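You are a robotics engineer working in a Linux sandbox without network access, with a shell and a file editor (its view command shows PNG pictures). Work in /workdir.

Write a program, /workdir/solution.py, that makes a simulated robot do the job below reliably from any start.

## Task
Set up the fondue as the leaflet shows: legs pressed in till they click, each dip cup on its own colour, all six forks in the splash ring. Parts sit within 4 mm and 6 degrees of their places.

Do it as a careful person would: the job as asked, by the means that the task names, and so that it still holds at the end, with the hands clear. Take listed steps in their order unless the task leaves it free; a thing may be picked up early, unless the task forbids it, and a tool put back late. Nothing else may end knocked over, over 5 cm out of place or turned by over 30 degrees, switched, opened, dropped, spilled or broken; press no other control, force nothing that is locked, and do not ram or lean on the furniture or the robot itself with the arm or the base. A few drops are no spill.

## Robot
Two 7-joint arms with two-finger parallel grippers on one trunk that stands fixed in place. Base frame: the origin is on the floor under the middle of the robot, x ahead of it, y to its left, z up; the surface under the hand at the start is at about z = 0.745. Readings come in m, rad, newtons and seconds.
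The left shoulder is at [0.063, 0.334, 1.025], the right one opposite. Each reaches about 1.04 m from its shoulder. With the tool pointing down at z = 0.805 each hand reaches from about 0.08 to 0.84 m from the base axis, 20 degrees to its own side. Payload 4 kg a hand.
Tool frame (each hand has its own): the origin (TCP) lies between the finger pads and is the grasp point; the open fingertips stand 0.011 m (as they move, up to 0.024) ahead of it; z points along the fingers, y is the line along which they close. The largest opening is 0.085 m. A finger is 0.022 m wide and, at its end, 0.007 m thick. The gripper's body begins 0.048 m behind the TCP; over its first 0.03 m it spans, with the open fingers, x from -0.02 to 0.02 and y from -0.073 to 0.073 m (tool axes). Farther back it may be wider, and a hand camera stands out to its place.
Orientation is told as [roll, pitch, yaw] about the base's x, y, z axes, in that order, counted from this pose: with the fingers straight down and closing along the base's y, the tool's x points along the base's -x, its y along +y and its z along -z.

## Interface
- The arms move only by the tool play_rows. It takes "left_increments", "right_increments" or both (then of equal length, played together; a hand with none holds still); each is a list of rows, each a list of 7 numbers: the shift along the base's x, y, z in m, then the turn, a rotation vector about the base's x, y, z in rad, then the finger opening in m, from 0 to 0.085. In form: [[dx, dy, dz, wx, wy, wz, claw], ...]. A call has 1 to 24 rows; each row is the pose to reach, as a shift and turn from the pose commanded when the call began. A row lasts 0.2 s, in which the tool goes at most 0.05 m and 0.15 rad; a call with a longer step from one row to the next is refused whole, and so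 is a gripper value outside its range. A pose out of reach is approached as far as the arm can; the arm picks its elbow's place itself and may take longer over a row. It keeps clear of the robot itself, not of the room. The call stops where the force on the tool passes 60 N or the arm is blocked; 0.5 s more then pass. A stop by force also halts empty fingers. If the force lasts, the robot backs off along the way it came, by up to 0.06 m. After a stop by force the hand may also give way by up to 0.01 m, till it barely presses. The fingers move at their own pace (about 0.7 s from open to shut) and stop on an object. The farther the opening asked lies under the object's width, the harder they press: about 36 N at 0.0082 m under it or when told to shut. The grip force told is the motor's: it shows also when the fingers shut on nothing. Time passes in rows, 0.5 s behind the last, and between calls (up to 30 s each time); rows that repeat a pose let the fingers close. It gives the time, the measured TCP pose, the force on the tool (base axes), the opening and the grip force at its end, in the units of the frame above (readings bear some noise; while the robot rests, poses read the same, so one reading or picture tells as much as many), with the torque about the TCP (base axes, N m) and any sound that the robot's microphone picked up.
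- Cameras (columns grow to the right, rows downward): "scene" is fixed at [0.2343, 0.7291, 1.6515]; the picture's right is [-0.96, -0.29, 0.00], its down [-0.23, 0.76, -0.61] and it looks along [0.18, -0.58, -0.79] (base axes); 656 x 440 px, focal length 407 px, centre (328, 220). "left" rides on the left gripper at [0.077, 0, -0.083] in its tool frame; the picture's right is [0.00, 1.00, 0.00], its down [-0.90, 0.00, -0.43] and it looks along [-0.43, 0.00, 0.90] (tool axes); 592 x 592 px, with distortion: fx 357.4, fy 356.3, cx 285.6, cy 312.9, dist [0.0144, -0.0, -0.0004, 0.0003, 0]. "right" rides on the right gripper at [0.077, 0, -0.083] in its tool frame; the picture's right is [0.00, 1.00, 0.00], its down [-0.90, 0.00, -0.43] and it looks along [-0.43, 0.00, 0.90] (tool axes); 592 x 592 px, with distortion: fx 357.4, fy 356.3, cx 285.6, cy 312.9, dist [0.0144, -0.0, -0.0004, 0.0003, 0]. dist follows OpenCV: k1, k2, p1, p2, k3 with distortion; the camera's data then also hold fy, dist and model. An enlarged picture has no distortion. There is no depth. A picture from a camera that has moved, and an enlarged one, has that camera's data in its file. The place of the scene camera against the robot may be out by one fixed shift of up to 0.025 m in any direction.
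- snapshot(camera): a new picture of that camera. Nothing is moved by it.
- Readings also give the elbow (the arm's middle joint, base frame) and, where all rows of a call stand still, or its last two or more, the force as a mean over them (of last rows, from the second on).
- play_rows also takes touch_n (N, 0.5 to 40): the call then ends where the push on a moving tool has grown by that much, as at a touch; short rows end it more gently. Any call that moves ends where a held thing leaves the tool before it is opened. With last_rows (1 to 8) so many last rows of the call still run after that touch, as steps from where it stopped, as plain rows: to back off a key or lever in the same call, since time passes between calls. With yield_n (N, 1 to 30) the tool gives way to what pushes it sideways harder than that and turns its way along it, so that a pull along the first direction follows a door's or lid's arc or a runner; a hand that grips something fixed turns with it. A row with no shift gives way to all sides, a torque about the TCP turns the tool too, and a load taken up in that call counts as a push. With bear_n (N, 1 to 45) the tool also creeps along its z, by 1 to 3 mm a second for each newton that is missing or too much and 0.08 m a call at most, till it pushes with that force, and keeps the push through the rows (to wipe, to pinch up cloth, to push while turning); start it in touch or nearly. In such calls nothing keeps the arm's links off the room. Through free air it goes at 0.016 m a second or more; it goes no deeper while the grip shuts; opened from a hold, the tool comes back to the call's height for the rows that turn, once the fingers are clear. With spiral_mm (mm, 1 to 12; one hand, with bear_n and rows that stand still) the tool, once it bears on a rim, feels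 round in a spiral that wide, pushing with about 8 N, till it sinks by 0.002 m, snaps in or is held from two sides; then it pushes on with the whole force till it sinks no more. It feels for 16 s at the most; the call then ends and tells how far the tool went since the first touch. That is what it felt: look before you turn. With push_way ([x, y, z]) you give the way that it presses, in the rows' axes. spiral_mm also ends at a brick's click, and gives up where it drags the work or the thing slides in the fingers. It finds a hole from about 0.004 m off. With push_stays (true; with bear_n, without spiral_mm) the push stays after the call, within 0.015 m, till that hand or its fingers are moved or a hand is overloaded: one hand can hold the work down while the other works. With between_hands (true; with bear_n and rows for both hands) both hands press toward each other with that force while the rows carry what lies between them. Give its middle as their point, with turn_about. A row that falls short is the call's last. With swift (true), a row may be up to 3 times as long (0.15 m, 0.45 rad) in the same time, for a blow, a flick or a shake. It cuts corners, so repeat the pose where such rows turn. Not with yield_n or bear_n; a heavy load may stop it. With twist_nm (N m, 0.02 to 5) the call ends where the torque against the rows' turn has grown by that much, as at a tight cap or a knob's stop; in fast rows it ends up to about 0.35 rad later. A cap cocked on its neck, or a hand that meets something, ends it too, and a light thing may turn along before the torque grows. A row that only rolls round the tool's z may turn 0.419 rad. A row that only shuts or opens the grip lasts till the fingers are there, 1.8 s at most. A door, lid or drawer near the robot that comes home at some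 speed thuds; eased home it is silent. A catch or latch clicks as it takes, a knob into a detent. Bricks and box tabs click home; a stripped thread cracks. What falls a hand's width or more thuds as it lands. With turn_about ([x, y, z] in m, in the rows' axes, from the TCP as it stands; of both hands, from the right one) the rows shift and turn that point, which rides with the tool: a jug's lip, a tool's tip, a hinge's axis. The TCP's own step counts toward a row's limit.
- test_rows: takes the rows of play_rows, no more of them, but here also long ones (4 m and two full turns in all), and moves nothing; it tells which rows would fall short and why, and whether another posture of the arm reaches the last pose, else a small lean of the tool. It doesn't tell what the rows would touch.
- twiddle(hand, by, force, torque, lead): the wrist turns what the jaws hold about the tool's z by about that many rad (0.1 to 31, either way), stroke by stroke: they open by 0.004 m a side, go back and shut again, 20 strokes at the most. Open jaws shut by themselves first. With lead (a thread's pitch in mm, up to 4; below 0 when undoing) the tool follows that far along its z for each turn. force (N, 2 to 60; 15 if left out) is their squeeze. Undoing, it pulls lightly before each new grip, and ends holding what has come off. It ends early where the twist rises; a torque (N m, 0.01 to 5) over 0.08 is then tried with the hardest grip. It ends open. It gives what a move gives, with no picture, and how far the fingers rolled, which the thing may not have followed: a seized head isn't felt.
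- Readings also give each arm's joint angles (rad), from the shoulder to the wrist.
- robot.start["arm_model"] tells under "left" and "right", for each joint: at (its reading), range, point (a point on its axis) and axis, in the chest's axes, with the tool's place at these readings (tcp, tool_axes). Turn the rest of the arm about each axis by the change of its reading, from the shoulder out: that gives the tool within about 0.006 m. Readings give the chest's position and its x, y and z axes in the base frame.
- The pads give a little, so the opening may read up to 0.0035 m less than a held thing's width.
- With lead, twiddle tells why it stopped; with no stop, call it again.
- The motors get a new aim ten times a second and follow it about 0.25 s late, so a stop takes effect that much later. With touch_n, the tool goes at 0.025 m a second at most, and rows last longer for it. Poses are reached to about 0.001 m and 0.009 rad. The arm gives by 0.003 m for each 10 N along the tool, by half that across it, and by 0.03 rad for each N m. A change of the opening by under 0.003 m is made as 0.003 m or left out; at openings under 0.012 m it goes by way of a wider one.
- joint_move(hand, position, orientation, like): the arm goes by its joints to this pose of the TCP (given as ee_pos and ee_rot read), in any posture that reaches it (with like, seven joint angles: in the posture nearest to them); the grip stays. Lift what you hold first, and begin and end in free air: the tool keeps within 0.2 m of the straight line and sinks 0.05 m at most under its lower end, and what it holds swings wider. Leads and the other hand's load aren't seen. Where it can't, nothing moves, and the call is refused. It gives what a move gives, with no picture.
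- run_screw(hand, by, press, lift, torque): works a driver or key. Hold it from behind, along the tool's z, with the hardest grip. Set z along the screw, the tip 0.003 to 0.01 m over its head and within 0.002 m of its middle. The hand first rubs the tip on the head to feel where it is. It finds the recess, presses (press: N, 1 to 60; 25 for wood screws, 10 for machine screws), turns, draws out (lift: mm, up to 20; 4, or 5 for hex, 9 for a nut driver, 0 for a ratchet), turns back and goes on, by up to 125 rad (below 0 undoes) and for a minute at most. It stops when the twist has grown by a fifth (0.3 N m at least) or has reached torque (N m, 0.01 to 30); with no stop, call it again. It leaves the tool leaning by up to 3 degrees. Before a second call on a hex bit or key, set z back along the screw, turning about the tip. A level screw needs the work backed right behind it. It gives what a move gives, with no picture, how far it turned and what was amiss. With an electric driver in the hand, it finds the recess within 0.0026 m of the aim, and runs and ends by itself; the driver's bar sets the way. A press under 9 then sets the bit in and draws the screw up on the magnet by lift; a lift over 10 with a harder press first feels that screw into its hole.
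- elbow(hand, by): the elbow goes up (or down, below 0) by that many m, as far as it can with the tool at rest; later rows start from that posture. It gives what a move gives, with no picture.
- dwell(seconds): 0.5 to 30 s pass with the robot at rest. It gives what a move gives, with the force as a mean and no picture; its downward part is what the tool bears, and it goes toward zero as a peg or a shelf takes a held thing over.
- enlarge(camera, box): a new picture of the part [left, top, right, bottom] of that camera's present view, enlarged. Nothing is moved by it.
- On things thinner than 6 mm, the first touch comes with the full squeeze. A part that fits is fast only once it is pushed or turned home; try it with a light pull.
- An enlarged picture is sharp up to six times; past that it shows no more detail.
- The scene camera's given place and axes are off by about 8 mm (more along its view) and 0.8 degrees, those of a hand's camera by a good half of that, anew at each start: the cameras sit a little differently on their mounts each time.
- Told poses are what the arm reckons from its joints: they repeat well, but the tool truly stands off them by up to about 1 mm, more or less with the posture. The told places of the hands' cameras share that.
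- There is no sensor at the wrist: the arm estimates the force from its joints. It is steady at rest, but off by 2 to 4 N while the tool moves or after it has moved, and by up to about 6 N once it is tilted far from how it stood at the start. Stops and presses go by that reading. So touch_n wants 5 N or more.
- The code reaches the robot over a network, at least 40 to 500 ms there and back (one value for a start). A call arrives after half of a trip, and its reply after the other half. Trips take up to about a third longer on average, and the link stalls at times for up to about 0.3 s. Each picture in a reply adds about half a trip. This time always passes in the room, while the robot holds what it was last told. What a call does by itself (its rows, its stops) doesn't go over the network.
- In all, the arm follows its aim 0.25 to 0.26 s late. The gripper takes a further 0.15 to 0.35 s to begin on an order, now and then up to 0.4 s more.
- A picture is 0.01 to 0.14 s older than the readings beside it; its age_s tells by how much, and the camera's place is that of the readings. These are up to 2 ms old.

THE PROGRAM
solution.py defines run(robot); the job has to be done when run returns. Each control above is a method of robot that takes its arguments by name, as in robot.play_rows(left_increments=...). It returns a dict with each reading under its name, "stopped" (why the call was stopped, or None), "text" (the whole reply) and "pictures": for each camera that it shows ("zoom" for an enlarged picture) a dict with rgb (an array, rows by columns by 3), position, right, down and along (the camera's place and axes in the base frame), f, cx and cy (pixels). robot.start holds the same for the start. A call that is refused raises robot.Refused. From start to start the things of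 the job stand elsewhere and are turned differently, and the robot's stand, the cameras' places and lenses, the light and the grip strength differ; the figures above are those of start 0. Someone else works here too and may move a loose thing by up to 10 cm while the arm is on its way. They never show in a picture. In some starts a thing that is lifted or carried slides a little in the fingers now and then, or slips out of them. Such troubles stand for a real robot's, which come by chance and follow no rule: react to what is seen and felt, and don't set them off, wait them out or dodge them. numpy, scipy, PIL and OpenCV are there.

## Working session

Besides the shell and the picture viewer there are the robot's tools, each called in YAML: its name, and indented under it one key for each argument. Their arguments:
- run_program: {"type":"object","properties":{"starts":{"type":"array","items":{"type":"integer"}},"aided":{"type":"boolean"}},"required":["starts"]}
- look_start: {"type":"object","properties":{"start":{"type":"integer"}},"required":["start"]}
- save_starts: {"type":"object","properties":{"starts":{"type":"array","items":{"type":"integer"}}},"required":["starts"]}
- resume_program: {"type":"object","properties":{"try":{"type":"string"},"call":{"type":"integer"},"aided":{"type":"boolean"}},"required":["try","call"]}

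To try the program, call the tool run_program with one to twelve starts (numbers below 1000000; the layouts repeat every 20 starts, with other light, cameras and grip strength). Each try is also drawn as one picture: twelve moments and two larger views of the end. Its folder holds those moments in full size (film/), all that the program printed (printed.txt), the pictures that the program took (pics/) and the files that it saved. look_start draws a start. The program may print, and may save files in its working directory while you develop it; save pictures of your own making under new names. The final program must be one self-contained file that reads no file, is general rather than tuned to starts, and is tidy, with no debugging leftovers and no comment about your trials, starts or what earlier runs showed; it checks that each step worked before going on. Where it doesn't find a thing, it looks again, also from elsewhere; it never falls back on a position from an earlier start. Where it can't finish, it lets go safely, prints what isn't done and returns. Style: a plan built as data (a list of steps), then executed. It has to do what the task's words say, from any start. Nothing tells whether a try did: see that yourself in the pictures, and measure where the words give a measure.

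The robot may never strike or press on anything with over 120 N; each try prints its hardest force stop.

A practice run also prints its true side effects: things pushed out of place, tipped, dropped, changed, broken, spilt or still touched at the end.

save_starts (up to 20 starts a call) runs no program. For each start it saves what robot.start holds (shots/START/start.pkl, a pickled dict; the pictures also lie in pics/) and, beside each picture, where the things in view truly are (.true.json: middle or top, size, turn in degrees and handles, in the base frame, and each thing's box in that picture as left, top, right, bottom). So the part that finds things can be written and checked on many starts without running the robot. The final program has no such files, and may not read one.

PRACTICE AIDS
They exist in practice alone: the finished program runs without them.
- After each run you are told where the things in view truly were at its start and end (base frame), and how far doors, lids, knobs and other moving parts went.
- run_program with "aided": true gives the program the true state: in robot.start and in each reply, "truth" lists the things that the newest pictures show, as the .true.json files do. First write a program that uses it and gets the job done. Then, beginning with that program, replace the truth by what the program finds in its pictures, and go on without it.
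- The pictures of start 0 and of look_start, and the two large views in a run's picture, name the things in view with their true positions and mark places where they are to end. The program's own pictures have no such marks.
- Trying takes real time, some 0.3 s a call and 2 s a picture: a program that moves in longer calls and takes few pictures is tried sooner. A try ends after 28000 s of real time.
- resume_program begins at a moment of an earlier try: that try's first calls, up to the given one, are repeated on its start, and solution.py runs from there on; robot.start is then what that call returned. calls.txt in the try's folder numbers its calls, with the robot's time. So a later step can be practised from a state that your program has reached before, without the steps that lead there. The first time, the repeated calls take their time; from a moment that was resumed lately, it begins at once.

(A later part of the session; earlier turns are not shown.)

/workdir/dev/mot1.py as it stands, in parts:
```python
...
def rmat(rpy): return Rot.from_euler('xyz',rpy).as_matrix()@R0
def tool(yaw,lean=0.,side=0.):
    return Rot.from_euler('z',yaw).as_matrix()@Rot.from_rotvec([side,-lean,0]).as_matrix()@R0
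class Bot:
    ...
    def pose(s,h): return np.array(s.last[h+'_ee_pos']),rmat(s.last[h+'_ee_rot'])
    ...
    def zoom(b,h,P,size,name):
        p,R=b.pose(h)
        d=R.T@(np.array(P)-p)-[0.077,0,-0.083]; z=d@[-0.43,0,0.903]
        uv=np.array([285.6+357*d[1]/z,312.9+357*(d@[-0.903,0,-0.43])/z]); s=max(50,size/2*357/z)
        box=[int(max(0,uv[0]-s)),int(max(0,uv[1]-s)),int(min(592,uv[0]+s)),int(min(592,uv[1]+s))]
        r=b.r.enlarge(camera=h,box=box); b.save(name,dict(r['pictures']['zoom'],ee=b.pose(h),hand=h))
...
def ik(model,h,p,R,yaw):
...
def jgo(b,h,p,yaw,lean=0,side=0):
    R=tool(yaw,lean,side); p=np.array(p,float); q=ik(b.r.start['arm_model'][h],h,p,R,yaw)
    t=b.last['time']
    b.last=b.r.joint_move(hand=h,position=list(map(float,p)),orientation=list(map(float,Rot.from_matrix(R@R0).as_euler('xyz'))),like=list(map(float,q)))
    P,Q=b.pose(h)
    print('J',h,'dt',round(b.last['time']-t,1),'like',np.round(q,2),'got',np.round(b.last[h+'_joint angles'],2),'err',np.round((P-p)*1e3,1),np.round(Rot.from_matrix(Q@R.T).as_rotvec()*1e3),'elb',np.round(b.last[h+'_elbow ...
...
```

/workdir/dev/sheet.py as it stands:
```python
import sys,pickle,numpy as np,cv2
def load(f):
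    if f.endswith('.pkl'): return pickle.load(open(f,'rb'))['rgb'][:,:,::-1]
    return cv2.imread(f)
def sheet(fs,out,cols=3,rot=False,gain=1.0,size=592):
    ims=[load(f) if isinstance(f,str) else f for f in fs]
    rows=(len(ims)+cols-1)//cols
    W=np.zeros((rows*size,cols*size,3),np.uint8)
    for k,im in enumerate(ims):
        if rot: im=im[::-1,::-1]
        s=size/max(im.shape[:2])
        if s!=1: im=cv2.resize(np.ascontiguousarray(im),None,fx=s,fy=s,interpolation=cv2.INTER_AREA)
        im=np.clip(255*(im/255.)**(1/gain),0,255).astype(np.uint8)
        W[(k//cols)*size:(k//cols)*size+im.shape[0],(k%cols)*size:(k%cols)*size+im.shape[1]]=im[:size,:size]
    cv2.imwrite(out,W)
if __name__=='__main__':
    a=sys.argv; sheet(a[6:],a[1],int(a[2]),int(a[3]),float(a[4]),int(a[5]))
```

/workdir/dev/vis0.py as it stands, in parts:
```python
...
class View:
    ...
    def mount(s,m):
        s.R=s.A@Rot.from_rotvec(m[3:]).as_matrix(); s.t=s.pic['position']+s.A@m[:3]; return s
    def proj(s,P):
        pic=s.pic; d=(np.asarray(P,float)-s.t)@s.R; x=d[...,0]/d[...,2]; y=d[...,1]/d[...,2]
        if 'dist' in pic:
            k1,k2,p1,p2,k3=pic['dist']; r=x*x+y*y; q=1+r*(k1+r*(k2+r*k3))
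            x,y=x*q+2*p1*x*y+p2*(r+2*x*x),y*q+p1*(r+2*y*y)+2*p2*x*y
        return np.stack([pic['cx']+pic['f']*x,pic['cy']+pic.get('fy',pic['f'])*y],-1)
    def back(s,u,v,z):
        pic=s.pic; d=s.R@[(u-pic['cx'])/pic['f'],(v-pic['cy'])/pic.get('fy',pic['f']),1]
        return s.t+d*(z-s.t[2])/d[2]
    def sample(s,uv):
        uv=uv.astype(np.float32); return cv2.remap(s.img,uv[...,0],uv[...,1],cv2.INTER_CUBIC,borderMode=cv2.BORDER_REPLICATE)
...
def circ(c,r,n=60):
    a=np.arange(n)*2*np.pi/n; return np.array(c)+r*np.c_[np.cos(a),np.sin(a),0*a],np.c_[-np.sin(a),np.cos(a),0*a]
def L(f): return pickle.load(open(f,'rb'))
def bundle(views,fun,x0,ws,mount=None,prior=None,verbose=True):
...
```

```bash
cd /workdir; cat dev/mot1.py > solution.py; cat >> solution.py <<'E'
def look(b,h,P,d,yaw,lean,size,name):
    R=tool(yaw,lean); c=np.array(P)-d*(R@[-0.43,0,0.903]); p=c-R@[0.077,0,-0.083]
    q=ik(b.r.start['arm_model'][h],h,p,R,yaw)
    if q is None or abs(q[6])>3.0 or abs(q[5])>2.0 or q[3]>2.5: print('skip',name,q); return
    b.jgo(h,p,yaw,lean); b.last=b.r.dwell(seconds=0.5); b.zoom(h,P,size,name)
def run(robot):
    import io,contextlib
    with open('log.txt','w') as f, contextlib.redirect_stdout(f): main(robot)
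def main(robot):
    b=Bot(robot)
    T={t['name']:np.array(t['centre']) for t in robot.start['truth']}
    B=T['fondue board']; Bt=B+[0,0,0.011]
    b.jgo('right',[0.40,-0.3,1.1],-0.8)
    for k,(yaw,d,lean) in enumerate(((0.0,.36,0),(1.3,.3,0),(2.7,.3,0),(1.3,.34,-0.4))):
        look(b,'left',Bt,d,yaw,lean,0.36,f'L{k}')
    for n,key,s in(('blue','blue dip cup',.09),('reg','flame regulator',.09),('burner','burner cup',.09),('ring','pot ring',.19),('splash','splash ring',.16),('legs',None,.18)):
        P=T[key] if key else np.array([0.56,0.275,0.79])
        hd=np.arctan2(P[1]-.33,P[0]-.06)
        b.jgo('left',b.pose('left')[0]*[1,1,0]+[0,0,1.0],hd+0.9)
        look(b,'left',P,.25,hd+0.9,-0.44,s,n+'0')
        look(b,'left',P,.22,hd+0.9,0,s,n+'1')
        look(b,'left',P,.3,hd+0.5,0.45,s,n+'2')
    b.jgo('left',[0.4,0.4,1.1],0.8)
    for k,(yaw,d,lean) in enumerate(((0.1,.36,0),(-1.3,.3,0),(-2.4,.3,0),(-1.3,.34,-0.4))):
        look(b,'right',Bt,d,yaw,lean,0.36,f'R{k}')
    for n,P,s in (('pot',T['fondue pot']+[0.03,0,0.02],.24),('forks',np.array([0.553,-0.276,0.87]),.2)):
        hd=np.arctan2(P[1]+.33,P[0]-.06)
        b.jgo('right',b.pose('right')[0]*[1,1,0]+[0,0,1.1],hd-0.9)
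        look(b,'right',P,.3,hd-0.9,-0.3,s,n+'0')
        look(b,'right',P,.3,hd-1.5,0,s,n+'1')
        look(b,'right',P,.33,hd-0.7,0.35,s,n+'2')
E
```

```text
(no output)
```

run_program:
  starts: [0]
  aided: true

```text
start 0: the program ran to its end; ended at 154 s after 97 calls; force stops 0; side effects: none; picture: runs/006_start0/film.png
truly, at the start (base frame, m): fondue board middle [0.397, 0.009, 0.755], turned -93.0 degrees; burner cup middle [0.266, 0.283, 0.762], turned -99.0 degrees; flame regulator middle [0.391, 0.237, 0.756], turned 18.0 degrees; pot ring middle [0.327, 0.408, 0.751], turned 1.0 degrees; fondue pot middle [0.339, -0.243, 0.787], turned 1.0 degrees; splash ring middle [0.581, 0.489, 0.756], turned 43.0 degrees; fondue fork middle [0.523, -0.234, 0.842], turned -83.0 degrees; fondue fork middle [0.528, -0.278, 0.842], turned -83.0 degrees; fondue fork middle [0.533, -0.323, 0.842], turned -83.0 degrees; fondue fork middle [0.573, -0.228, 0.842], turned -83.0 degrees; fondue fork middle [0.578, -0.273, 0.842], turned -83.0 degrees; fondue fork middle [0.583, -0.317, 0.842], turned -83.0 degrees; green dip cup middle [0.594, -0.032, 0.765], turned -90.0 degrees; yellow dip cup middle [0.583, 0.052, 0.765], turned -106.0 degrees; blue dip cup middle [0.579, 0.154, 0.765], turned -67.0 degrees; white dip cup middle [0.557, -0.135, 0.765], turned 106.0 degrees
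truly, at the end (base frame, m): fondue board middle [0.397, 0.009, 0.755], turned -93.0 degrees; burner cup middle [0.266, 0.283, 0.762], turned -99.0 degrees; flame regulator middle [0.391, 0.237, 0.756], turned 18.0 degrees; pot ring middle [0.327, 0.408, 0.751], turned 1.0 degrees; fondue pot middle [0.339, -0.243, 0.787], turned 1.0 degrees; splash ring middle [0.581, 0.489, 0.756], turned 43.0 degrees; fondue fork middle [0.523, -0.234, 0.842], turned -83.0 degrees; fondue fork middle [0.528, -0.278, 0.842], turned -83.0 degrees; fondue fork middle [0.533, -0.323, 0.842], turned -83.0 degrees; fondue fork middle [0.573, -0.228, 0.842], turned -83.0 degrees; fondue fork middle [0.578, -0.273, 0.842], turned -83.0 degrees; fondue fork middle [0.583, -0.317, 0.842], turned -83.0 degrees; green dip cup middle [0.594, -0.032, 0.765], turned -90.0 degrees; yellow dip cup middle [0.583, 0.052, 0.765], turned -106.0 degrees; blue dip cup middle [0.579, 0.154, 0.765], turned -67.0 degrees; white dip cup middle [0.557, -0.135, 0.765], turned 106.0 degrees
```

```bash
cd /workdir; grep -v "None$" runs/006*/log.txt; ls runs/006*/*.pkl | xargs -n1 basename | tr '\n' ' '; tail -2 runs/006*/calls.txt
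```

```text
skip reg2 [ 1.10710351e+00 -2.20268178e-03  0.00000000e+00  2.57084991e+00
  8.10408146e-01  6.22945007e-01  1.12698216e+00]
skip burner2 [ 1.93912045 -0.13590461  0.          2.64910363  0.43914188  0.95828134
  0.61216663]
skip ring2 [ 0.91863304 -0.06940079  0.          2.66196215  0.69343945  0.74029642
  0.87420518]
L0.pkl L1.pkl L2.pkl L3.pkl R0.pkl R1.pkl R2.pkl R3.pkl blue0.pkl blue1.pkl blue2.pkl burner0.pkl burner1.pkl forks0.pkl forks1.pkl forks2.pkl legs0.pkl legs1.pkl legs2.pkl pot0.pkl pot1.pkl pot2.pkl reg0.pkl reg1.pkl ring0.pkl ring1.pkl splash0.pkl splash1.pkl splash2.pkl 96 153.6 s dwell
97 153.7 s enlarge
```

```bash
cd /workdir; cat >> dev/vis0.py <<'E'
np.set_printoptions(suppress=True,precision=2,linewidth=200)
def board(x,g=(.122,.05,.076,.0226,.0073,.0297),z=0.766):
    cx,cy,rl,rc,rh,rb=g
    cs=[(0,0,rb,60)]+[(a*cx,b*cy,rc,60) for a in(1,-1) for b in(1,-1)]+[(rl*np.cos(a),rl*np.sin(a),rh,30) for a in np.radians([90,210,330])]
    P,T=map(np.vstack,zip(*[circ((a,b,0),r,n) for a,b,r,n in cs]))
    R=Rot.from_euler('z',x[2]).as_matrix(); return P@R.T+[x[0],x[1],z],T@R.T
E
cat > /tmp/t.py <<'E'
import sys; sys.path.insert(0,'dev')
from vis0 import *
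g0=[.122,.05,.076,.0226,.0073,.0297]
M={}
for h in 'LR':
    vs=[View(L(f'runs/006_start0/{h}{k}.pkl')) for k in range(4)]
    x=np.r_[.397,.009,np.radians(-93),np.zeros(6)]
    x=bundle(vs,lambda x:board(x,g0),x,[16,12,8,5],lambda x,v:v.mount(x[3:9]),verbose=False)
    x=bundle(vs,lambda x:board(x,x[9:]),np.r_[x,g0],[4,3,2,2],lambda x,v:v.mount(x[3:9]))
    print(h,x[:2]*1e3,np.degrees(x[2]).round(2),'mount',x[3:9]*1e3,'geo',x[9:]*1e3); M[h]=x[3:9]
    for v in vs:
        v.mount(x[3:9]); y=bundle([v],lambda y:board(y,x[9:]),x[:3],[2,2],verbose=False); print('    ',(y-x[:3])*1e3)
    y=bundle(vs,lambda x:board(x,g0,x[9]),np.r_[x[:9],.766],[4,3,2,2],lambda x,v:v.mount(x[3:9])); print(' free z',y*1e3)
pickle.dump(M,open('dev/mount0.pkl','wb'))
E
python3 /tmp/t.py; cd runs/006_start0;  python3 ../../dev/sheet.py /tmp/a.png 5 1 1.4 380 L0.pkl L3.pkl blue?.pkl burner?.pkl reg?.pkl ring1.pkl splash?.pkl legs?.pkl pot?.pkl forks?.pkl
```

```text
n 1560 med 0.127
L [397.57   7.28] -93.41 mount [  1.26   1.4  -10.4    2.32  -3.05  13.31] geo [121.73  49.86  75.8   22.64   7.21  29.6 ]
     [0.01 0.03 0.17]
     [-0.09 -0.19  0.17]
     [-0.04  0.01 -0.09]
     [0.56 0.55 0.83]
n 1560 med 0.183
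 free z [  397.67     7.3  -1621.48     0.21    -0.27    -9.17    -0.08     0.16     5.42   763.92]
n 1555 med 0.186
R [398.2   10.09] -94.1 mount [-1.29 -0.42  0.33  1.69 -4.47 13.92] geo [122.07  50.07  76.07  22.69   7.2   29.68]
     [-0.   -0.03 -0.52]
     [-0.05  0.19 -0.35]
     [-0.04  0.    0.83]
     [ 0.41 -0.47  1.92]
n 1554 med 0.166
 free z [  398.21    10.15 -1642.66    -1.41    -1.72     2.21    -0.16    -4.13    14.65   764.36]
```

View /tmp/a.png

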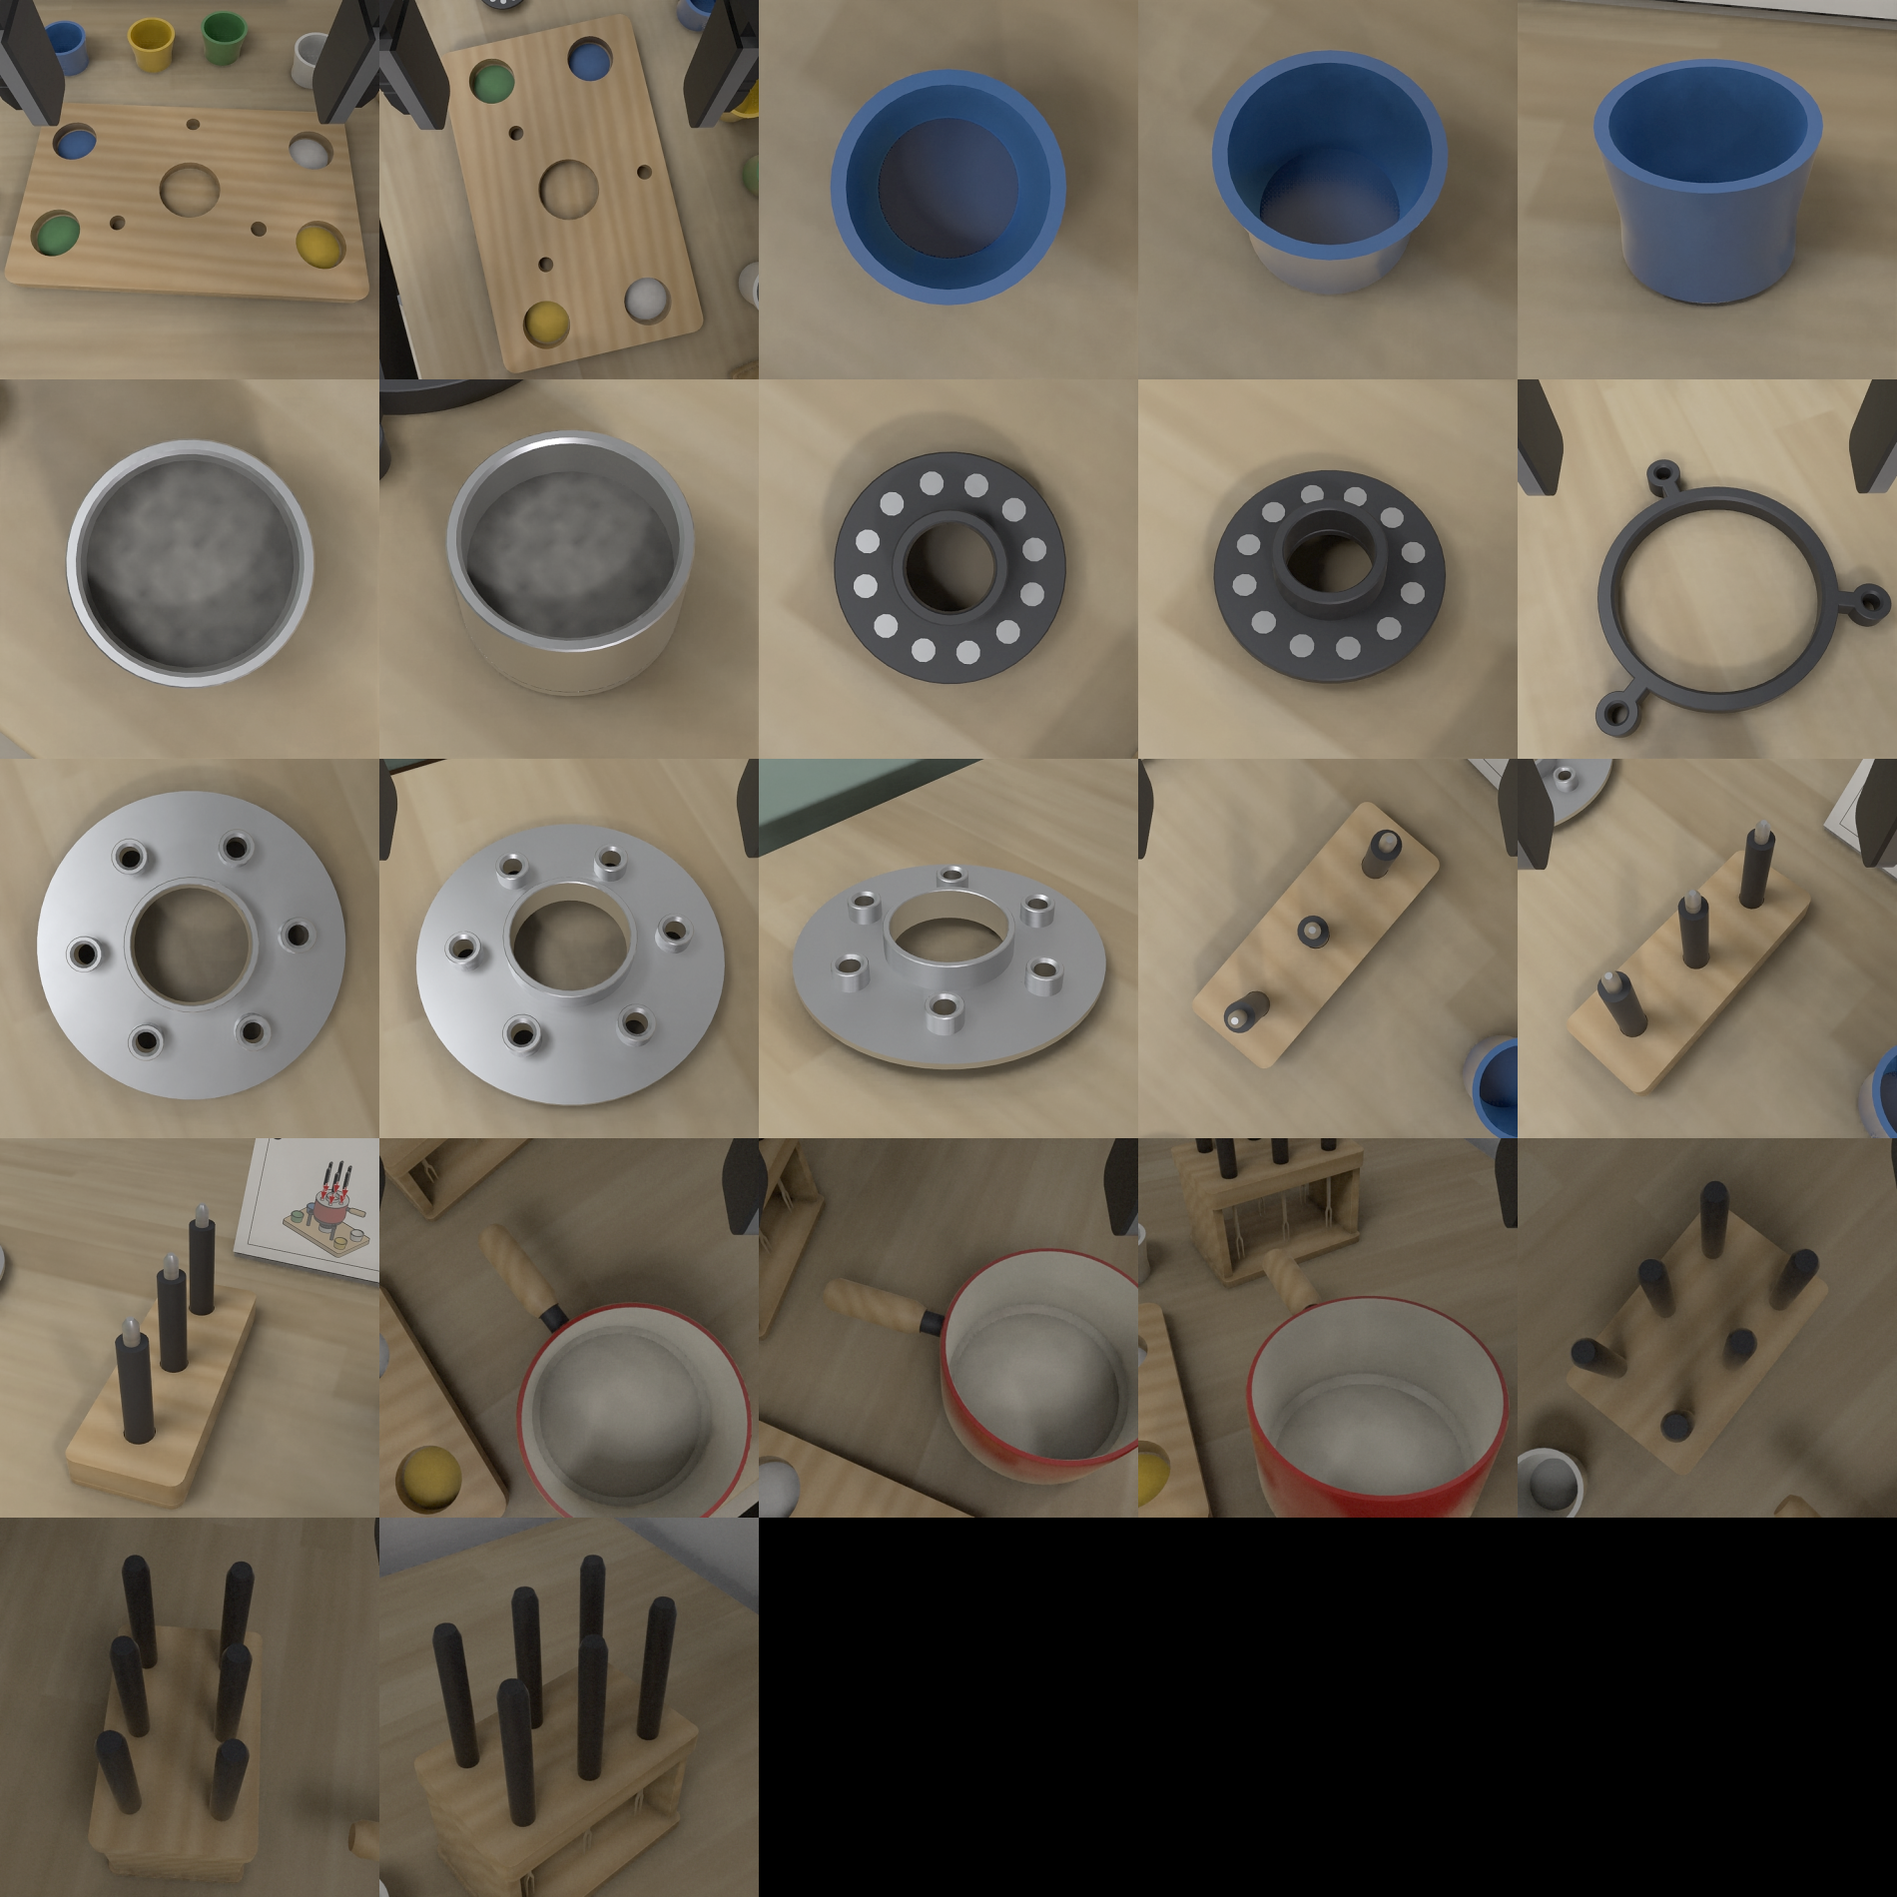

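```bash
cd /workdir; cat > dev/meas.py <<'E'
import sys; sys.path.insert(0,'dev')
from vis0 import *
from scipy.signal import find_peaks
M=L('dev/mount0.pkl')
def V(n,h='L'): return View(L(f'runs/006_start0/{n}.pkl'),M[h])
def centre(vs,c,r,z,ws=(25,12,6,3,2)):
    return bundle(vs,lambda x:circ(x[:3],x[3],120),[*c,z,r],ws,verbose=False)
def hough(vs,c,rs,zs,mode='all',top=8):
    # edge strength of circles (r,z) about c, summed over views
    S=np.zeros((len(zs),len(rs))); a=np.arange(90)*2*np.pi/90; u=np.c_[np.cos(a),np.sin(a),0*a]
    for v in vs:
        toc=(v.t-[*c,0])[:2]; f=u[:,:2]@toc/np.linalg.norm(toc)
        m={'all':f>-2,'near':f>0.2,'far':f<-0.2}[mode]
        for i,z in enumerate(zs):
            P=np.array([*c,z])+rs[:,None,None]*u[m]
            g=np.linalg.norm(v.sample(v.proj(P+1.2e-4*u[m]))-v.sample(v.proj(P-1.2e-4*u[m])),axis=2)
            S[i]+=np.sqrt(g).mean(1)
    from scipy.ndimage import maximum_filter
    pk=np.argwhere(S==maximum_filter(S,(15,7))); pk=sorted(pk,key=lambda p:-S[tuple(p)])[:top]
    print('  ',mode,' '.join(f'(r{rs[j]*1e3:.1f} z{(zs[i]-.745)*1e3:.1f} s{S[i,j]/len(vs):.1f})' for i,j in pk))
if __name__=='__main__':
  for n,k,c,r,z,h in (('blue',3,(.579,.154),.027,.785,'L'),('burner',2,(.266,.283),.029,.779,'L'),('reg',2,(.391,.237),.029,.755,'L'),('ring',2,(.327,.408),.057,.757,'L'),('splash',3,(.581,.489),.068,.755,'L'),('pot',3,(.339,-.243),.067,.83,'R')):
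    vs=[V(f'{n}{i}',h) for i in range(k)]
    x=centre(vs[:1],c,r,z,(25,12)) if 0 else None
    x=bundle(vs[:1],lambda x:circ([*x[:2],z],r,120),c,(25,15,8),verbose=False)
    x=centre(vs,x,r,z,(8,6,4,3,2)); print(n,(x-[0,0,.745,0])*1e3)
    for mode in('all','near','far'): hough(vs,x[:2],np.arange(.008,r+.003,1e-4),np.arange(.742,z+.016,2.5e-4),mode,7)
E
python3 dev/meas.py
```

```text
blue [580.69 152.79  39.36  26.98]
   all (r27.0 z39.2 s4.0) (r23.5 z39.2 s4.0) (r27.7 z32.5 s2.3) (r23.1 z45.5 s2.2) (r24.4 z31.7 s2.2) (r28.9 z21.7 s2.1) (r26.0 z46.0 s2.1)
   near (r23.6 z40.0 s4.5) (r27.0 z39.2 s4.1) (r24.4 z32.2 s2.9) (r26.4 z47.2 s2.9) (r24.0 z36.7 s2.7) (r26.8 z5.7 s2.7) (r22.9 z48.0 s2.6)
   far (r26.7 z39.7 s4.2) (r23.5 z39.2 s3.9) (r27.4 z33.0 s2.7) (r24.7 z56.0 s2.5) (r22.3 z46.7 s2.3) (r15.1 z47.2 s2.3) (r21.1 z43.2 s2.3)
burner [267.97 282.79  32.31  28.69]
   all (r28.7 z32.2 s6.8) (r26.5 z32.5 s6.5) (r26.9 z29.2 s6.1) (r29.5 z25.2 s5.9) (r27.2 z26.2 s5.8) (r29.2 z28.2 s5.8) (r28.2 z36.7 s5.7)
   near (r28.7 z32.2 s7.7) (r26.4 z33.7 s7.6) (r27.2 z26.2 s7.5) (r28.2 z36.7 s6.8) (r29.7 z1.7 s6.6) (r25.5 z42.5 s6.3) (r29.4 z4.5 s6.3)
   far (r25.5 z31.5 s6.6) (r29.6 z25.0 s6.2) (r26.9 z29.2 s6.2) (r28.7 z32.2 s6.1) (r25.2 z34.5 s5.9) (r29.2 z28.2 s5.8) (r26.5 z32.5 s5.5)
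reg [392.45 235.91   7.56  29.11]
   all (r29.1 z7.5 s6.8) (r27.9 z18.2 s4.6) (r27.5 z21.7 s4.6) (r30.1 z-1.8 s4.6) (r11.4 z19.0 s4.1) (r13.7 z19.2 s3.7) (r10.4 z20.0 s3.5)
   near (r29.3 z5.7 s6.9) (r27.5 z22.0 s5.2) (r11.4 z19.0 s5.0) (r27.1 z26.0 s5.0) (r28.4 z13.7 s4.8) (r10.6 z17.0 s4.6) (r11.7 z12.7 s4.1)
   far (r29.1 z7.7 s7.3) (r13.6 z19.5 s4.5) (r11.4 z17.7 s4.2) (r27.8 z19.0 s4.1) (r10.4 z20.0 s4.1) (r27.4 z22.5 s4.1) (r30.1 z-1.5 s4.0)
ring [326.09 402.8   15.19  56.36]
   all (r44.1 z-1.5 s1.8) (r59.0 z-3.0 s1.7) (r58.3 z-1.5 s1.7) (r52.2 z10.0 s1.6) (r56.7 z2.0 s1.6) (r53.2 z8.5 s1.6) (r54.1 z6.5 s1.6)
   near (r44.1 z-2.0 s1.7) (r51.4 z13.2 s1.7) (r52.2 z9.2 s1.7) (r43.1 z4.7 s1.7) (r52.8 z6.0 s1.7) (r59.9 z2.2 s1.7) (r53.3 z3.2 s1.7)
   far (r56.3 z2.7 s1.9) (r57.0 z1.2 s1.9) (r44.1 z-1.5 s1.8) (r43.5 z-0.3 s1.8) (r45.0 z-3.0 s1.8) (r43.0 z0.5 s1.8) (r41.8 z2.5 s1.8)
splash [582.45 489.05   8.65  68.17]
   all (r25.8 z22.0 s4.7) (r68.2 z8.5 s4.6) (r28.1 z21.5 s3.7) (r25.4 z6.5 s3.4) (r27.5 z5.0 s3.1) (r27.8 z1.7 s3.0) (r26.5 z15.5 s3.0)
   near (r68.2 z8.5 s5.5) (r25.9 z22.2 s5.3) (r28.6 z22.0 s4.4) (r28.1 z21.7 s4.3) (r24.5 z18.2 s4.0) (r26.5 z15.2 s3.7) (r27.6 z3.7 s3.2)
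   far (r25.9 z21.7 s4.3) (r25.3 z6.5 s4.3) (r23.6 z24.2 s3.9) (r68.0 z9.0 s3.7) (r28.2 z21.0 s3.5) (r28.8 z15.7 s3.2) (r28.9 z19.5 s3.1)
pot [ 338.47 -228.33   88.12   66.67]
   all (r23.3 z90.5 s1.3) (r23.3 z87.7 s1.3) (r23.6 z84.5 s1.3) (r22.8 z98.7 s1.2) (r26.9 z83.0 s1.2) (r22.4 z100.2 s1.2) (r26.8 z80.5 s1.2)
   near (r65.6 z94.0 s1.2) (r67.2 z86.7 s1.2) (r65.0 z96.7 s1.2) (r64.3 z100.0 s1.2) (r68.5 z80.2 s1.2) (r23.0 z70.5 s1.2) (r37.3 z8.2 s1.1)
   far (r12.3 z100.7 s1.4) (r23.6 z87.0 s1.3) (r13.6 z99.5 s1.3) (r27.4 z79.2 s1.3) (r24.2 z83.5 s1.3) (r26.9 z83.0 s1.3) (r29.9 z79.2 s1.3)
```

```bash
cd /workdir; cat > /tmp/t.py <<'E'
import sys; sys.path.insert(0,'dev')
from meas import *
def grid(v,c,r,z,span=.02):
    a=np.arange(90)*2*np.pi/90; u=np.c_[np.cos(a),np.sin(a),0*a]; best=(0,)
    for dx in np.arange(-span,span,5e-4):
        dy=np.arange(-span,span,5e-4); C=np.c_[c[0]+dx+0*dy,c[1]+dy,z+0*dy]
        P=C[:,None]+r*u
        g=np.sqrt(np.linalg.norm(v.sample(v.proj(P+4e-4*u))-v.sample(v.proj(P-4e-4*u)),axis=2)).mean(1)
        if g.max()>best[0]: best=(g.max(),C[g.argmax(),:2])
    return best[1]
for n,k,c,r,z,h in (('ring',2,(.327,.408),.057,.756,'L'),('pot',3,(.339,-.243),.067,.83,'R')):
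    vs=[V(f'{n}{i}',h) for i in range(k)]
    c=grid(vs[0],c,r,z); print(c*1e3)
    x=centre(vs,c,r,z,(6,4,3,2)); print(n,(x-[0,0,.745,0])*1e3)
    for mode in('all','near','far'): hough(vs,x[:2],np.arange(.04,r+.003,1e-4),np.arange(.742,z+.006,2.5e-4),mode,6)
# rectified pictures with mm grid
def rect(v,c,half,z,res):
    X,Y=np.meshgrid(np.arange(half,-half,-res),np.arange(half,-half,-res),indexing='ij')
    im=v.sample(v.proj(np.stack([X+c[0],Y+c[1],X*0+z],-1))); return np.clip(255*(np.clip(im,0,255)/255)**.7,0,255).astype(np.uint8)
def side(v,c,half,z0,res):
    # vertical plane through c, facing the camera
    d=(v.t[:2]-c); d/=np.linalg.norm(d); u=np.array([-d[1],d[0]])
    Z,U=np.meshgrid(np.arange(z0+2*half,z0,-res),np.arange(-half,half,res),indexing='ij')
    im=v.sample(v.proj(np.stack([c[0]+U*u[0],c[1]+U*u[1],Z],-1))); im=np.clip(255*(np.clip(im,0,255)/255)**.6,0,255).astype(np.uint8)
    for z in np.arange(np.ceil((z0-.745)*100)/100,z0-.745+2*half,.01):
        r=int(round((z0+2*half-z-.745)/res)); cv2.line(im,(0,r),(25,r),(255,255,0),1); cv2.putText(im,f'{z*1e3:.0f}',(27,r+4),0,.35,(255,255,0))
    cv2.line(im,(im.shape[1]//2,0),(im.shape[1]//2,20),(255,255,0),1)
    return im
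v=V('legs0'); cs=[v.back(592-1315%380*592/380,592-(933-760)*592/380,.83)[:2]]
print(cs)
def tri(obs):
    A=[];b=[]
    for v,(u,w) in obs:
        p=v.back(u,w,0)-v.t; p/=np.linalg.norm(p); N=np.eye(3)-np.outer(p,p); A.append(N); b.append(N@v.t)
    return np.linalg.lstsq(np.vstack(A),np.concatenate(b),rcond=None)[0]
f=lambda x,y:(591-(x%380+.5)*592/380+.5,591-(y%380+.5)*592/380+.5)
l0,l1,l2=V('legs0'),V('legs1'),V('legs2')
tips=[tri([(l0,f(*a)),(l1,f(*b)),(l2,f(*c))]) for a,b,c in (((1391,838),(1767,824),(202,1208)),((1314,931),(1695,894),(171,1258)),((1237,1023),(1611,978),(131,1322)))]
print(np.array(tips)*1e3)
ims=[side(l2,tips[2][:2],.05,.74,2e-4),side(V('blue2'),np.array([.5807,.1528]),.05,.74,2e-4),side(V('forks2','R'),np.array([.524,-.233]),.1,.74,4e-4),side(V('pot2','R'),x[:2],.1,.7,4e-4),rect(V('pot0','R'),x[:2]+[.04,0],.125,.81,5e-4),rect(V('ring0'),(.327,.403),.1,.757,4e-4)]
ims=[i[:500,:500] for i in ims]
cv2.imwrite('/tmp/a.png',np.vstack([np.hstack(ims[:3]),np.hstack(ims[3:])])[:,:,::-1])
E
python3 /tmp/t.py
```

```text
[331.5 394. ]
ring [330.98 393.73  11.11  56.69]
   all (r49.7 z-3.0 s2.2) (r48.7 z0.2 s2.1) (r56.4 z12.2 s2.1) (r51.4 z-3.0 s2.0) (r55.3 z17.0 s1.9) (r45.1 z17.0 s1.8)
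   near (r50.2 z-2.0 s2.4) (r51.8 z0.7 s2.3) (r56.4 z13.2 s2.0) (r55.4 z17.0 s2.0) (r58.6 z1.7 s1.9) (r48.8 z14.0 s1.9)
   far (r48.3 z1.2 s2.8) (r46.3 z5.5 s2.3) (r45.1 z17.0 s2.3) (r44.3 z8.7 s2.2) (r45.0 z7.5 s2.2) (r56.4 z12.0 s2.2)
[ 331. -227.]
pot [ 330.05 -226.46   87.68   66.16]
   all (r41.3 z70.5 s1.1) (r40.0 z73.0 s1.1) (r40.8 z65.0 s1.1) (r43.4 z66.0 s1.1) (r42.5 z67.2 s1.1) (r40.4 z67.5 s1.1)
   near (r40.0 z30.2 s1.3) (r41.7 z37.7 s1.2) (r40.0 z20.7 s1.2) (r40.0 z17.0 s1.2) (r67.2 z81.0 s1.2) (r42.9 z45.5 s1.2)
   far (r40.2 z72.7 s1.1) (r43.6 z65.7 s1.1) (r44.1 z65.5 s1.1) (r43.1 z66.5 s1.1) (r42.0 z68.5 s1.1) (r41.4 z70.0 s1.1)
[array([0.56, 0.28])]
[[613.14 287.65 825.93]
 [562.17 283.53 827.01]
 [511.94 279.45 827.76]]
```

View /tmp/a.png

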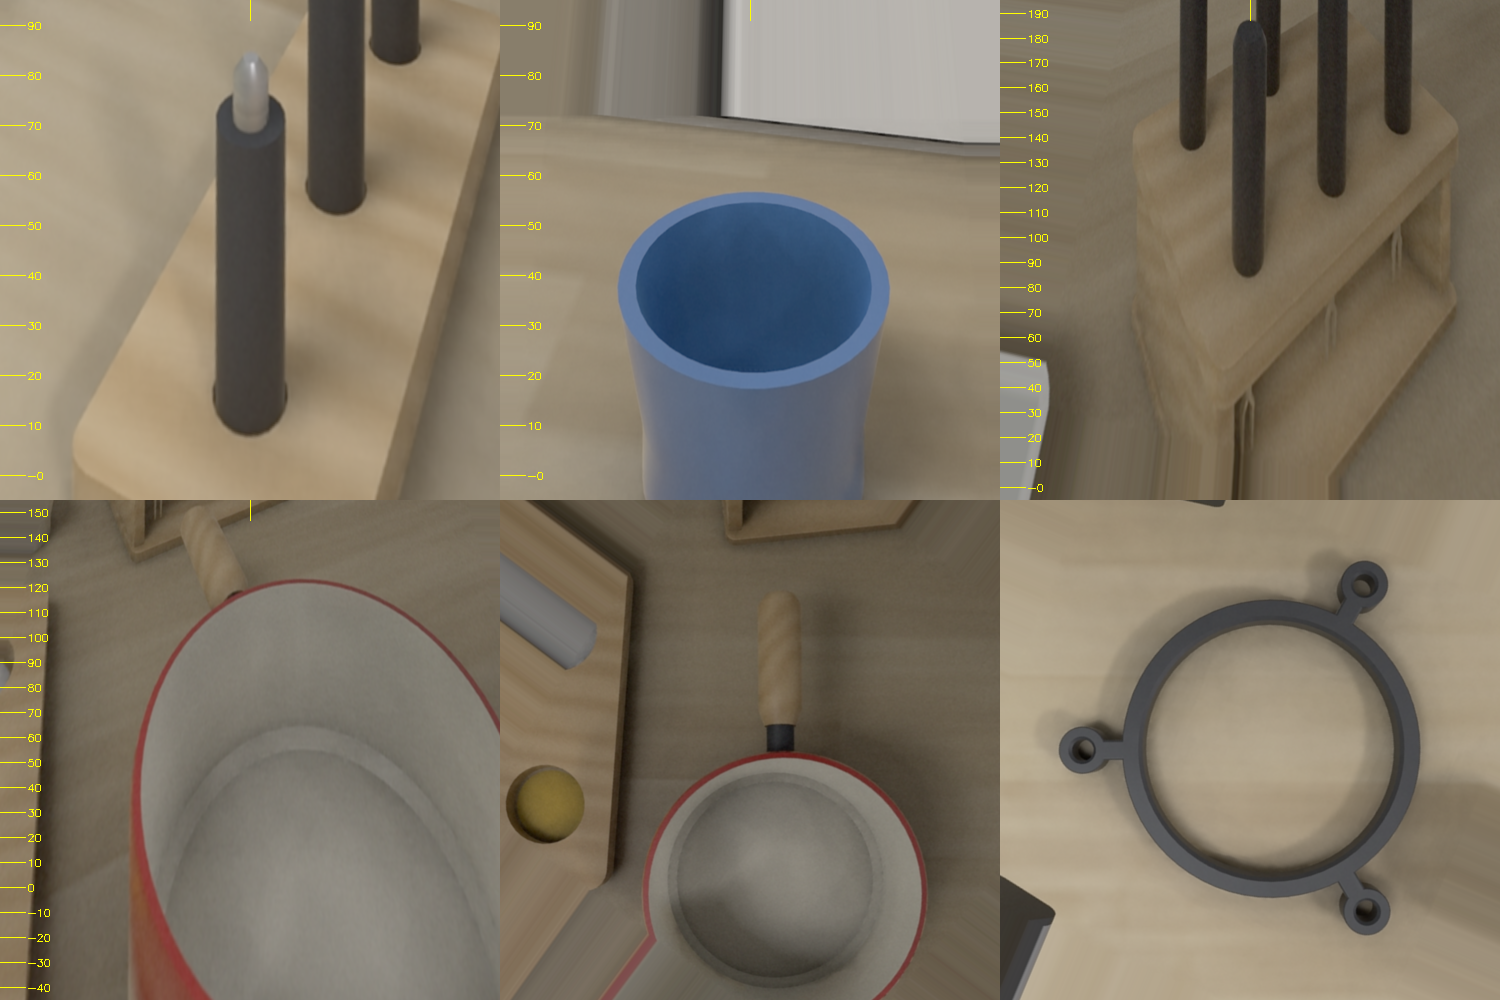

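```bash
cd /workdir; cat > /tmp/t2.py <<'E'
exec(open('/tmp/t.py').read().split("for n,k,c")[0])
for n,k,c,r,z,h in (('ring',2,(.3277,.3943),.0595,.756,'L'),('pot',3,(.299,-.243),.067,.83,'R')):
    vs=[V(f'{n}{i}',h) for i in range(k)]
    c=grid(vs[0],c,r,z,.008); print(c*1e3)
    x=centre(vs,c,r,z,(6,4,3,2)); print(n,(x-[0,0,.745,0])*1e3)
    for mode in('all','near','far'): hough(vs,x[:2],np.arange(.04,r+.003,1e-4),np.arange(.742,z+.006,2.5e-4),mode,6)
    if n=='ring':
        for a in (90,210,330):
            c=x[:2]+.076*np.array([np.cos(np.radians(a+1)),np.sin(np.radians(a+1))])
            c=grid(vs[0],c,.01,.756,.003); y=centre(vs,c,.01,.756,(4,3,2)); d=y[:2]-x[:2]
            print('lug',np.hypot(*d)*1e3,np.degrees(np.arctan2(d[1],d[0])),(y[2:]-[.745,0])*1e3); hough(vs,y[:2],np.arange(.003,.012,1e-4),np.arange(.742,.76,2.5e-4),'all',5)
vs=[V(f'splash{i}') for i in range(3)]; x=np.array([.58245,.48905])
for a in range(43,400,60):
    c=x+.046*np.array([np.cos(np.radians(a)),np.sin(np.radians(a))]); c=grid(vs[0],c,.0045,.762,.004)
    y=centre(vs,c,.0045,.762,(4,3,2)); d=y[:2]-x
    print('sleeve',(np.hypot(*d)*1e3).round(1),np.degrees(np.arctan2(d[1],d[0])).round(1),(y[2:]-[.745,0])*1e3); hough(vs,y[:2],np.arange(.003,.009,1e-4),np.arange(.75,.768,2.5e-4),'all',4)
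vs=[V(f'reg{i}') for i in range(2)]; x=np.array([.39245,.23591])
for a in range(18,100,30):
    c=x+.0215*np.array([np.cos(np.radians(a)),np.sin(np.radians(a))]); c=grid(vs[0],c,.003,.753,.005)
    y=centre(vs,c,.003,.753,(4,3,2)); d=y[:2]-x
    print('dot',(np.hypot(*d)*1e3).round(1),np.degrees(np.arctan2(d[1],d[0])).round(1),(y[2:]-[.745,0])*1e3)
vs=[View(L(f'runs/006_start0/L{k}.pkl'),M['L']) for k in range(4)]; b=np.array([.39757,.00728]); R=Rot.from_euler('z',np.radians(-93.41)).as_matrix()[:2,:2]
for n,c,r in (('centre',(0,0),.03),('cup',(.122,-.05),.0226),('cup',(-.122,-.05),.0226),('hole',(0,.076),.0073)):
    print(n); hough(vs,b+R@c,np.arange(r-.003,r+.002,1e-4),np.arange(.742,.77,2.5e-4),'far',4)
E
python3 /tmp/t2.py
```

```text
[327.2 394.3]
ring [327.75 394.57   9.93  60.2 ]
   all (r60.2 z10.0 s4.9) (r52.0 z-1.0 s4.0) (r53.6 z10.5 s2.9) (r52.2 z8.7 s2.6) (r52.9 z13.5 s2.5) (r48.4 z14.7 s2.3)
   near (r60.3 z9.5 s4.8) (r60.9 z6.2 s4.4) (r51.4 z3.0 s3.8) (r52.0 z-0.8 s3.4) (r52.9 z14.2 s3.3) (r52.2 z8.7 s3.3)
   far (r60.1 z10.2 s5.0) (r52.0 z-1.0 s4.9) (r48.4 z14.7 s3.2) (r58.3 z16.7 s2.8) (r49.8 z2.7 s2.8) (r55.0 z4.5 s2.7)
lug 76.16490982423333 90.43293979681455 [10.16  9.5 ]
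   all (r9.5 z10.2 s4.8) (r4.3 z9.2 s3.6) (r5.5 z10.7 s3.5) (r11.4 z2.7 s2.3) (r5.6 z15.0 s2.3)
lug 76.35381493245497 -149.68079442487942 [10.56  9.3 ]
   all (r9.4 z10.2 s4.8) (r5.6 z9.7 s4.4) (r4.4 z8.5 s3.2) (r4.9 z6.5 s2.7) (r9.6 z-1.8 s2.5)
lug 76.46294139735778 -29.59235209539167 [9.94 9.53]
   all (r9.5 z10.0 s4.3) (r4.3 z9.0 s2.7) (r9.7 z-1.0 s2.5) (r5.6 z10.2 s2.4) (r7.5 z15.0 s2.2)
[ 299.5 -238.5]
pot [ 299.61 -240.56   83.36   65.57]
   all (r65.4 z83.5 s2.4) (r64.3 z86.5 s2.4) (r69.3 z78.7 s1.6) (r65.9 z90.2 s1.5) (r65.5 z12.7 s1.3) (r62.2 z17.0 s1.2)
   near (r63.8 z90.2 s2.7) (r64.3 z87.0 s2.5) (r62.4 z84.0 s2.5) (r66.2 z90.7 s2.1) (r65.4 z83.5 s2.0) (r63.3 z78.7 s1.9)
   far (r65.6 z83.2 s2.9) (r68.0 z75.2 s1.5) (r68.7 z73.5 s1.5) (r69.7 z70.5 s1.5) (r57.2 z12.2 s1.4) (r60.5 z7.7 s1.4)
sleeve 46.2 43.2 [15.63  4.5 ]
   all (r4.6 z15.7 s5.2) (r5.9 z17.5 s4.0) (r5.2 z11.2 s3.2) (r7.3 z17.2 s3.1)
sleeve 44.8 103.7 [18.17  4.51]
   all (r4.5 z18.0 s5.2) (r5.5 z17.0 s3.9) (r7.1 z18.2 s3.6) (r5.9 z19.5 s3.6)
sleeve 45.7 163.8 [16.83  4.98]
   all (r5.0 z16.7 s5.3) (r5.8 z19.0 s4.9) (r6.7 z17.5 s4.5) (r3.6 z14.5 s3.5)
sleeve 46.1 -137.1 [16.33  4.49]
   all (r5.9 z17.5 s5.6) (r4.5 z17.0 s5.5) (r7.3 z17.5 s5.2) (r4.5 z6.0 s4.1)
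sleeve 46.1 -77.0 [16.16  4.51]
   all (r4.5 z16.0 s5.4) (r6.0 z17.5 s3.6) (r7.3 z17.5 s3.5) (r3.8 z10.2 s3.5)
sleeve 46.1 -16.9 [16.23  4.49]
   all (r4.5 z16.2 s5.5) (r5.9 z17.5 s3.6) (r7.3 z17.5 s3.2) (r5.1 z11.7 s2.9)
dot 21.6 17.3 [8.39 2.95]
dot 21.6 47.3 [8.41 2.95]
dot 21.6 77.3 [8.37 2.95]
centre
   far (r30.2 z19.7 s4.1) (r32.0 z3.2 s2.2) (r30.4 z6.5 s1.9) (r27.7 z12.2 s1.6)
cup
   far (r22.6 z20.7 s3.9) (r23.2 z4.5 s1.9) (r22.6 z7.7 s1.9) (r20.6 z11.7 s1.9)
cup
   far (r22.8 z20.2 s4.4) (r23.8 z6.0 s2.2) (r21.4 z7.0 s2.1) (r20.0 z10.5 s2.0)
hole
   far (r7.8 z19.7 s4.4) (r4.9 z24.7 s2.5) (r8.0 z6.7 s2.0) (r9.1 z-1.5 s1.6)
```

```bash
cd /workdir
cat > /tmp/t.py <<'E'
import sys,glob; sys.path.insert(0,'dev')
from vis0 import *
from mot1 import rmat
def rel(p,ee):
    A=np.array([p['right'],p['down'],p['along']]).T; q,R=ee
    N=np.array([[0,1,0],[-.9028,0,-.43],[-.43,0,.9028]]).T
    return np.r_[R.T@(p['position']-q),Rot.from_matrix(N.T@R.T@A).as_rotvec()]*1e3
for run in ('004_start6','006_start0'):
  for h in ('left','right'):
    a=np.array([rel(p,p['ee']) for p in map(L,sorted(glob.glob(f'runs/{run}/*.pkl'))) if p['hand']==h]); print(run,h,len(a),a.mean(0),a.std(0))
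for i in range(0,20,3):
    d=L(f'shots/{i}/start.pkl'); print(i,*[rel(d['pictures'][h],(np.array(d[h+'_ee_pos']),rmat(d[h+'_ee_rot']))) for h in('left','right')])
E
python3 /tmp/t.py
```

```text
004_start6 left 10 [ 76.23   0.02 -81.57  -0.4    0.41  -0.13] [1.03 1.58 0.07 0.44 0.62 0.58]
004_start6 right 6 [ 75.67   0.59 -82.2    0.48   0.15   0.12] [0.25 0.19 0.1  0.97 0.54 0.49]
006_start0 left 19 [ 77.43  -1.22 -81.81   0.19   0.15   0.29] [0.58 0.68 0.22 0.62 0.63 0.71]
006_start0 right 10 [ 76.29   0.4  -82.36   0.06  -0.4    0.  ] [0.33 0.33 0.27 0.54 0.81 0.54]
0 [ 76.2   -1.75 -81.6   -0.     0.02   0.  ] [ 75.95  -0.24 -82.13   0.36  -1.08   0.34]
3 [ 78.9    1.06 -81.4   -1.07  -1.75   0.56] [ 77.54  -0.44 -81.96  -0.64  -0.63   2.34]
6 [ 76.43   2.15 -81.55   0.59  -0.36  -0.45] [ 77.4    1.05 -82.1    0.45  -0.15   0.08]
9 [ 76.54  -2.11 -81.45   0.93   0.     0.29] [ 75.74  -0.8  -82.05   1.37   0.27  -1.47]
12 [ 78.03   1.29 -81.86   1.56   0.09   1.35] [ 77.7   -0.3  -82.2    0.13  -0.    -0.47]
15 [ 75.4   -0.65 -81.7   -0.67  -0.85   0.34] [ 76.5    0.3  -82.2   -0.63   0.16  -0.5 ]
18 [ 79.2   -0.14 -81.3   -0.54   0.89   1.5 ] [ 77.54  -0.74 -82.66  -0.06   0.54   0.97]
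```

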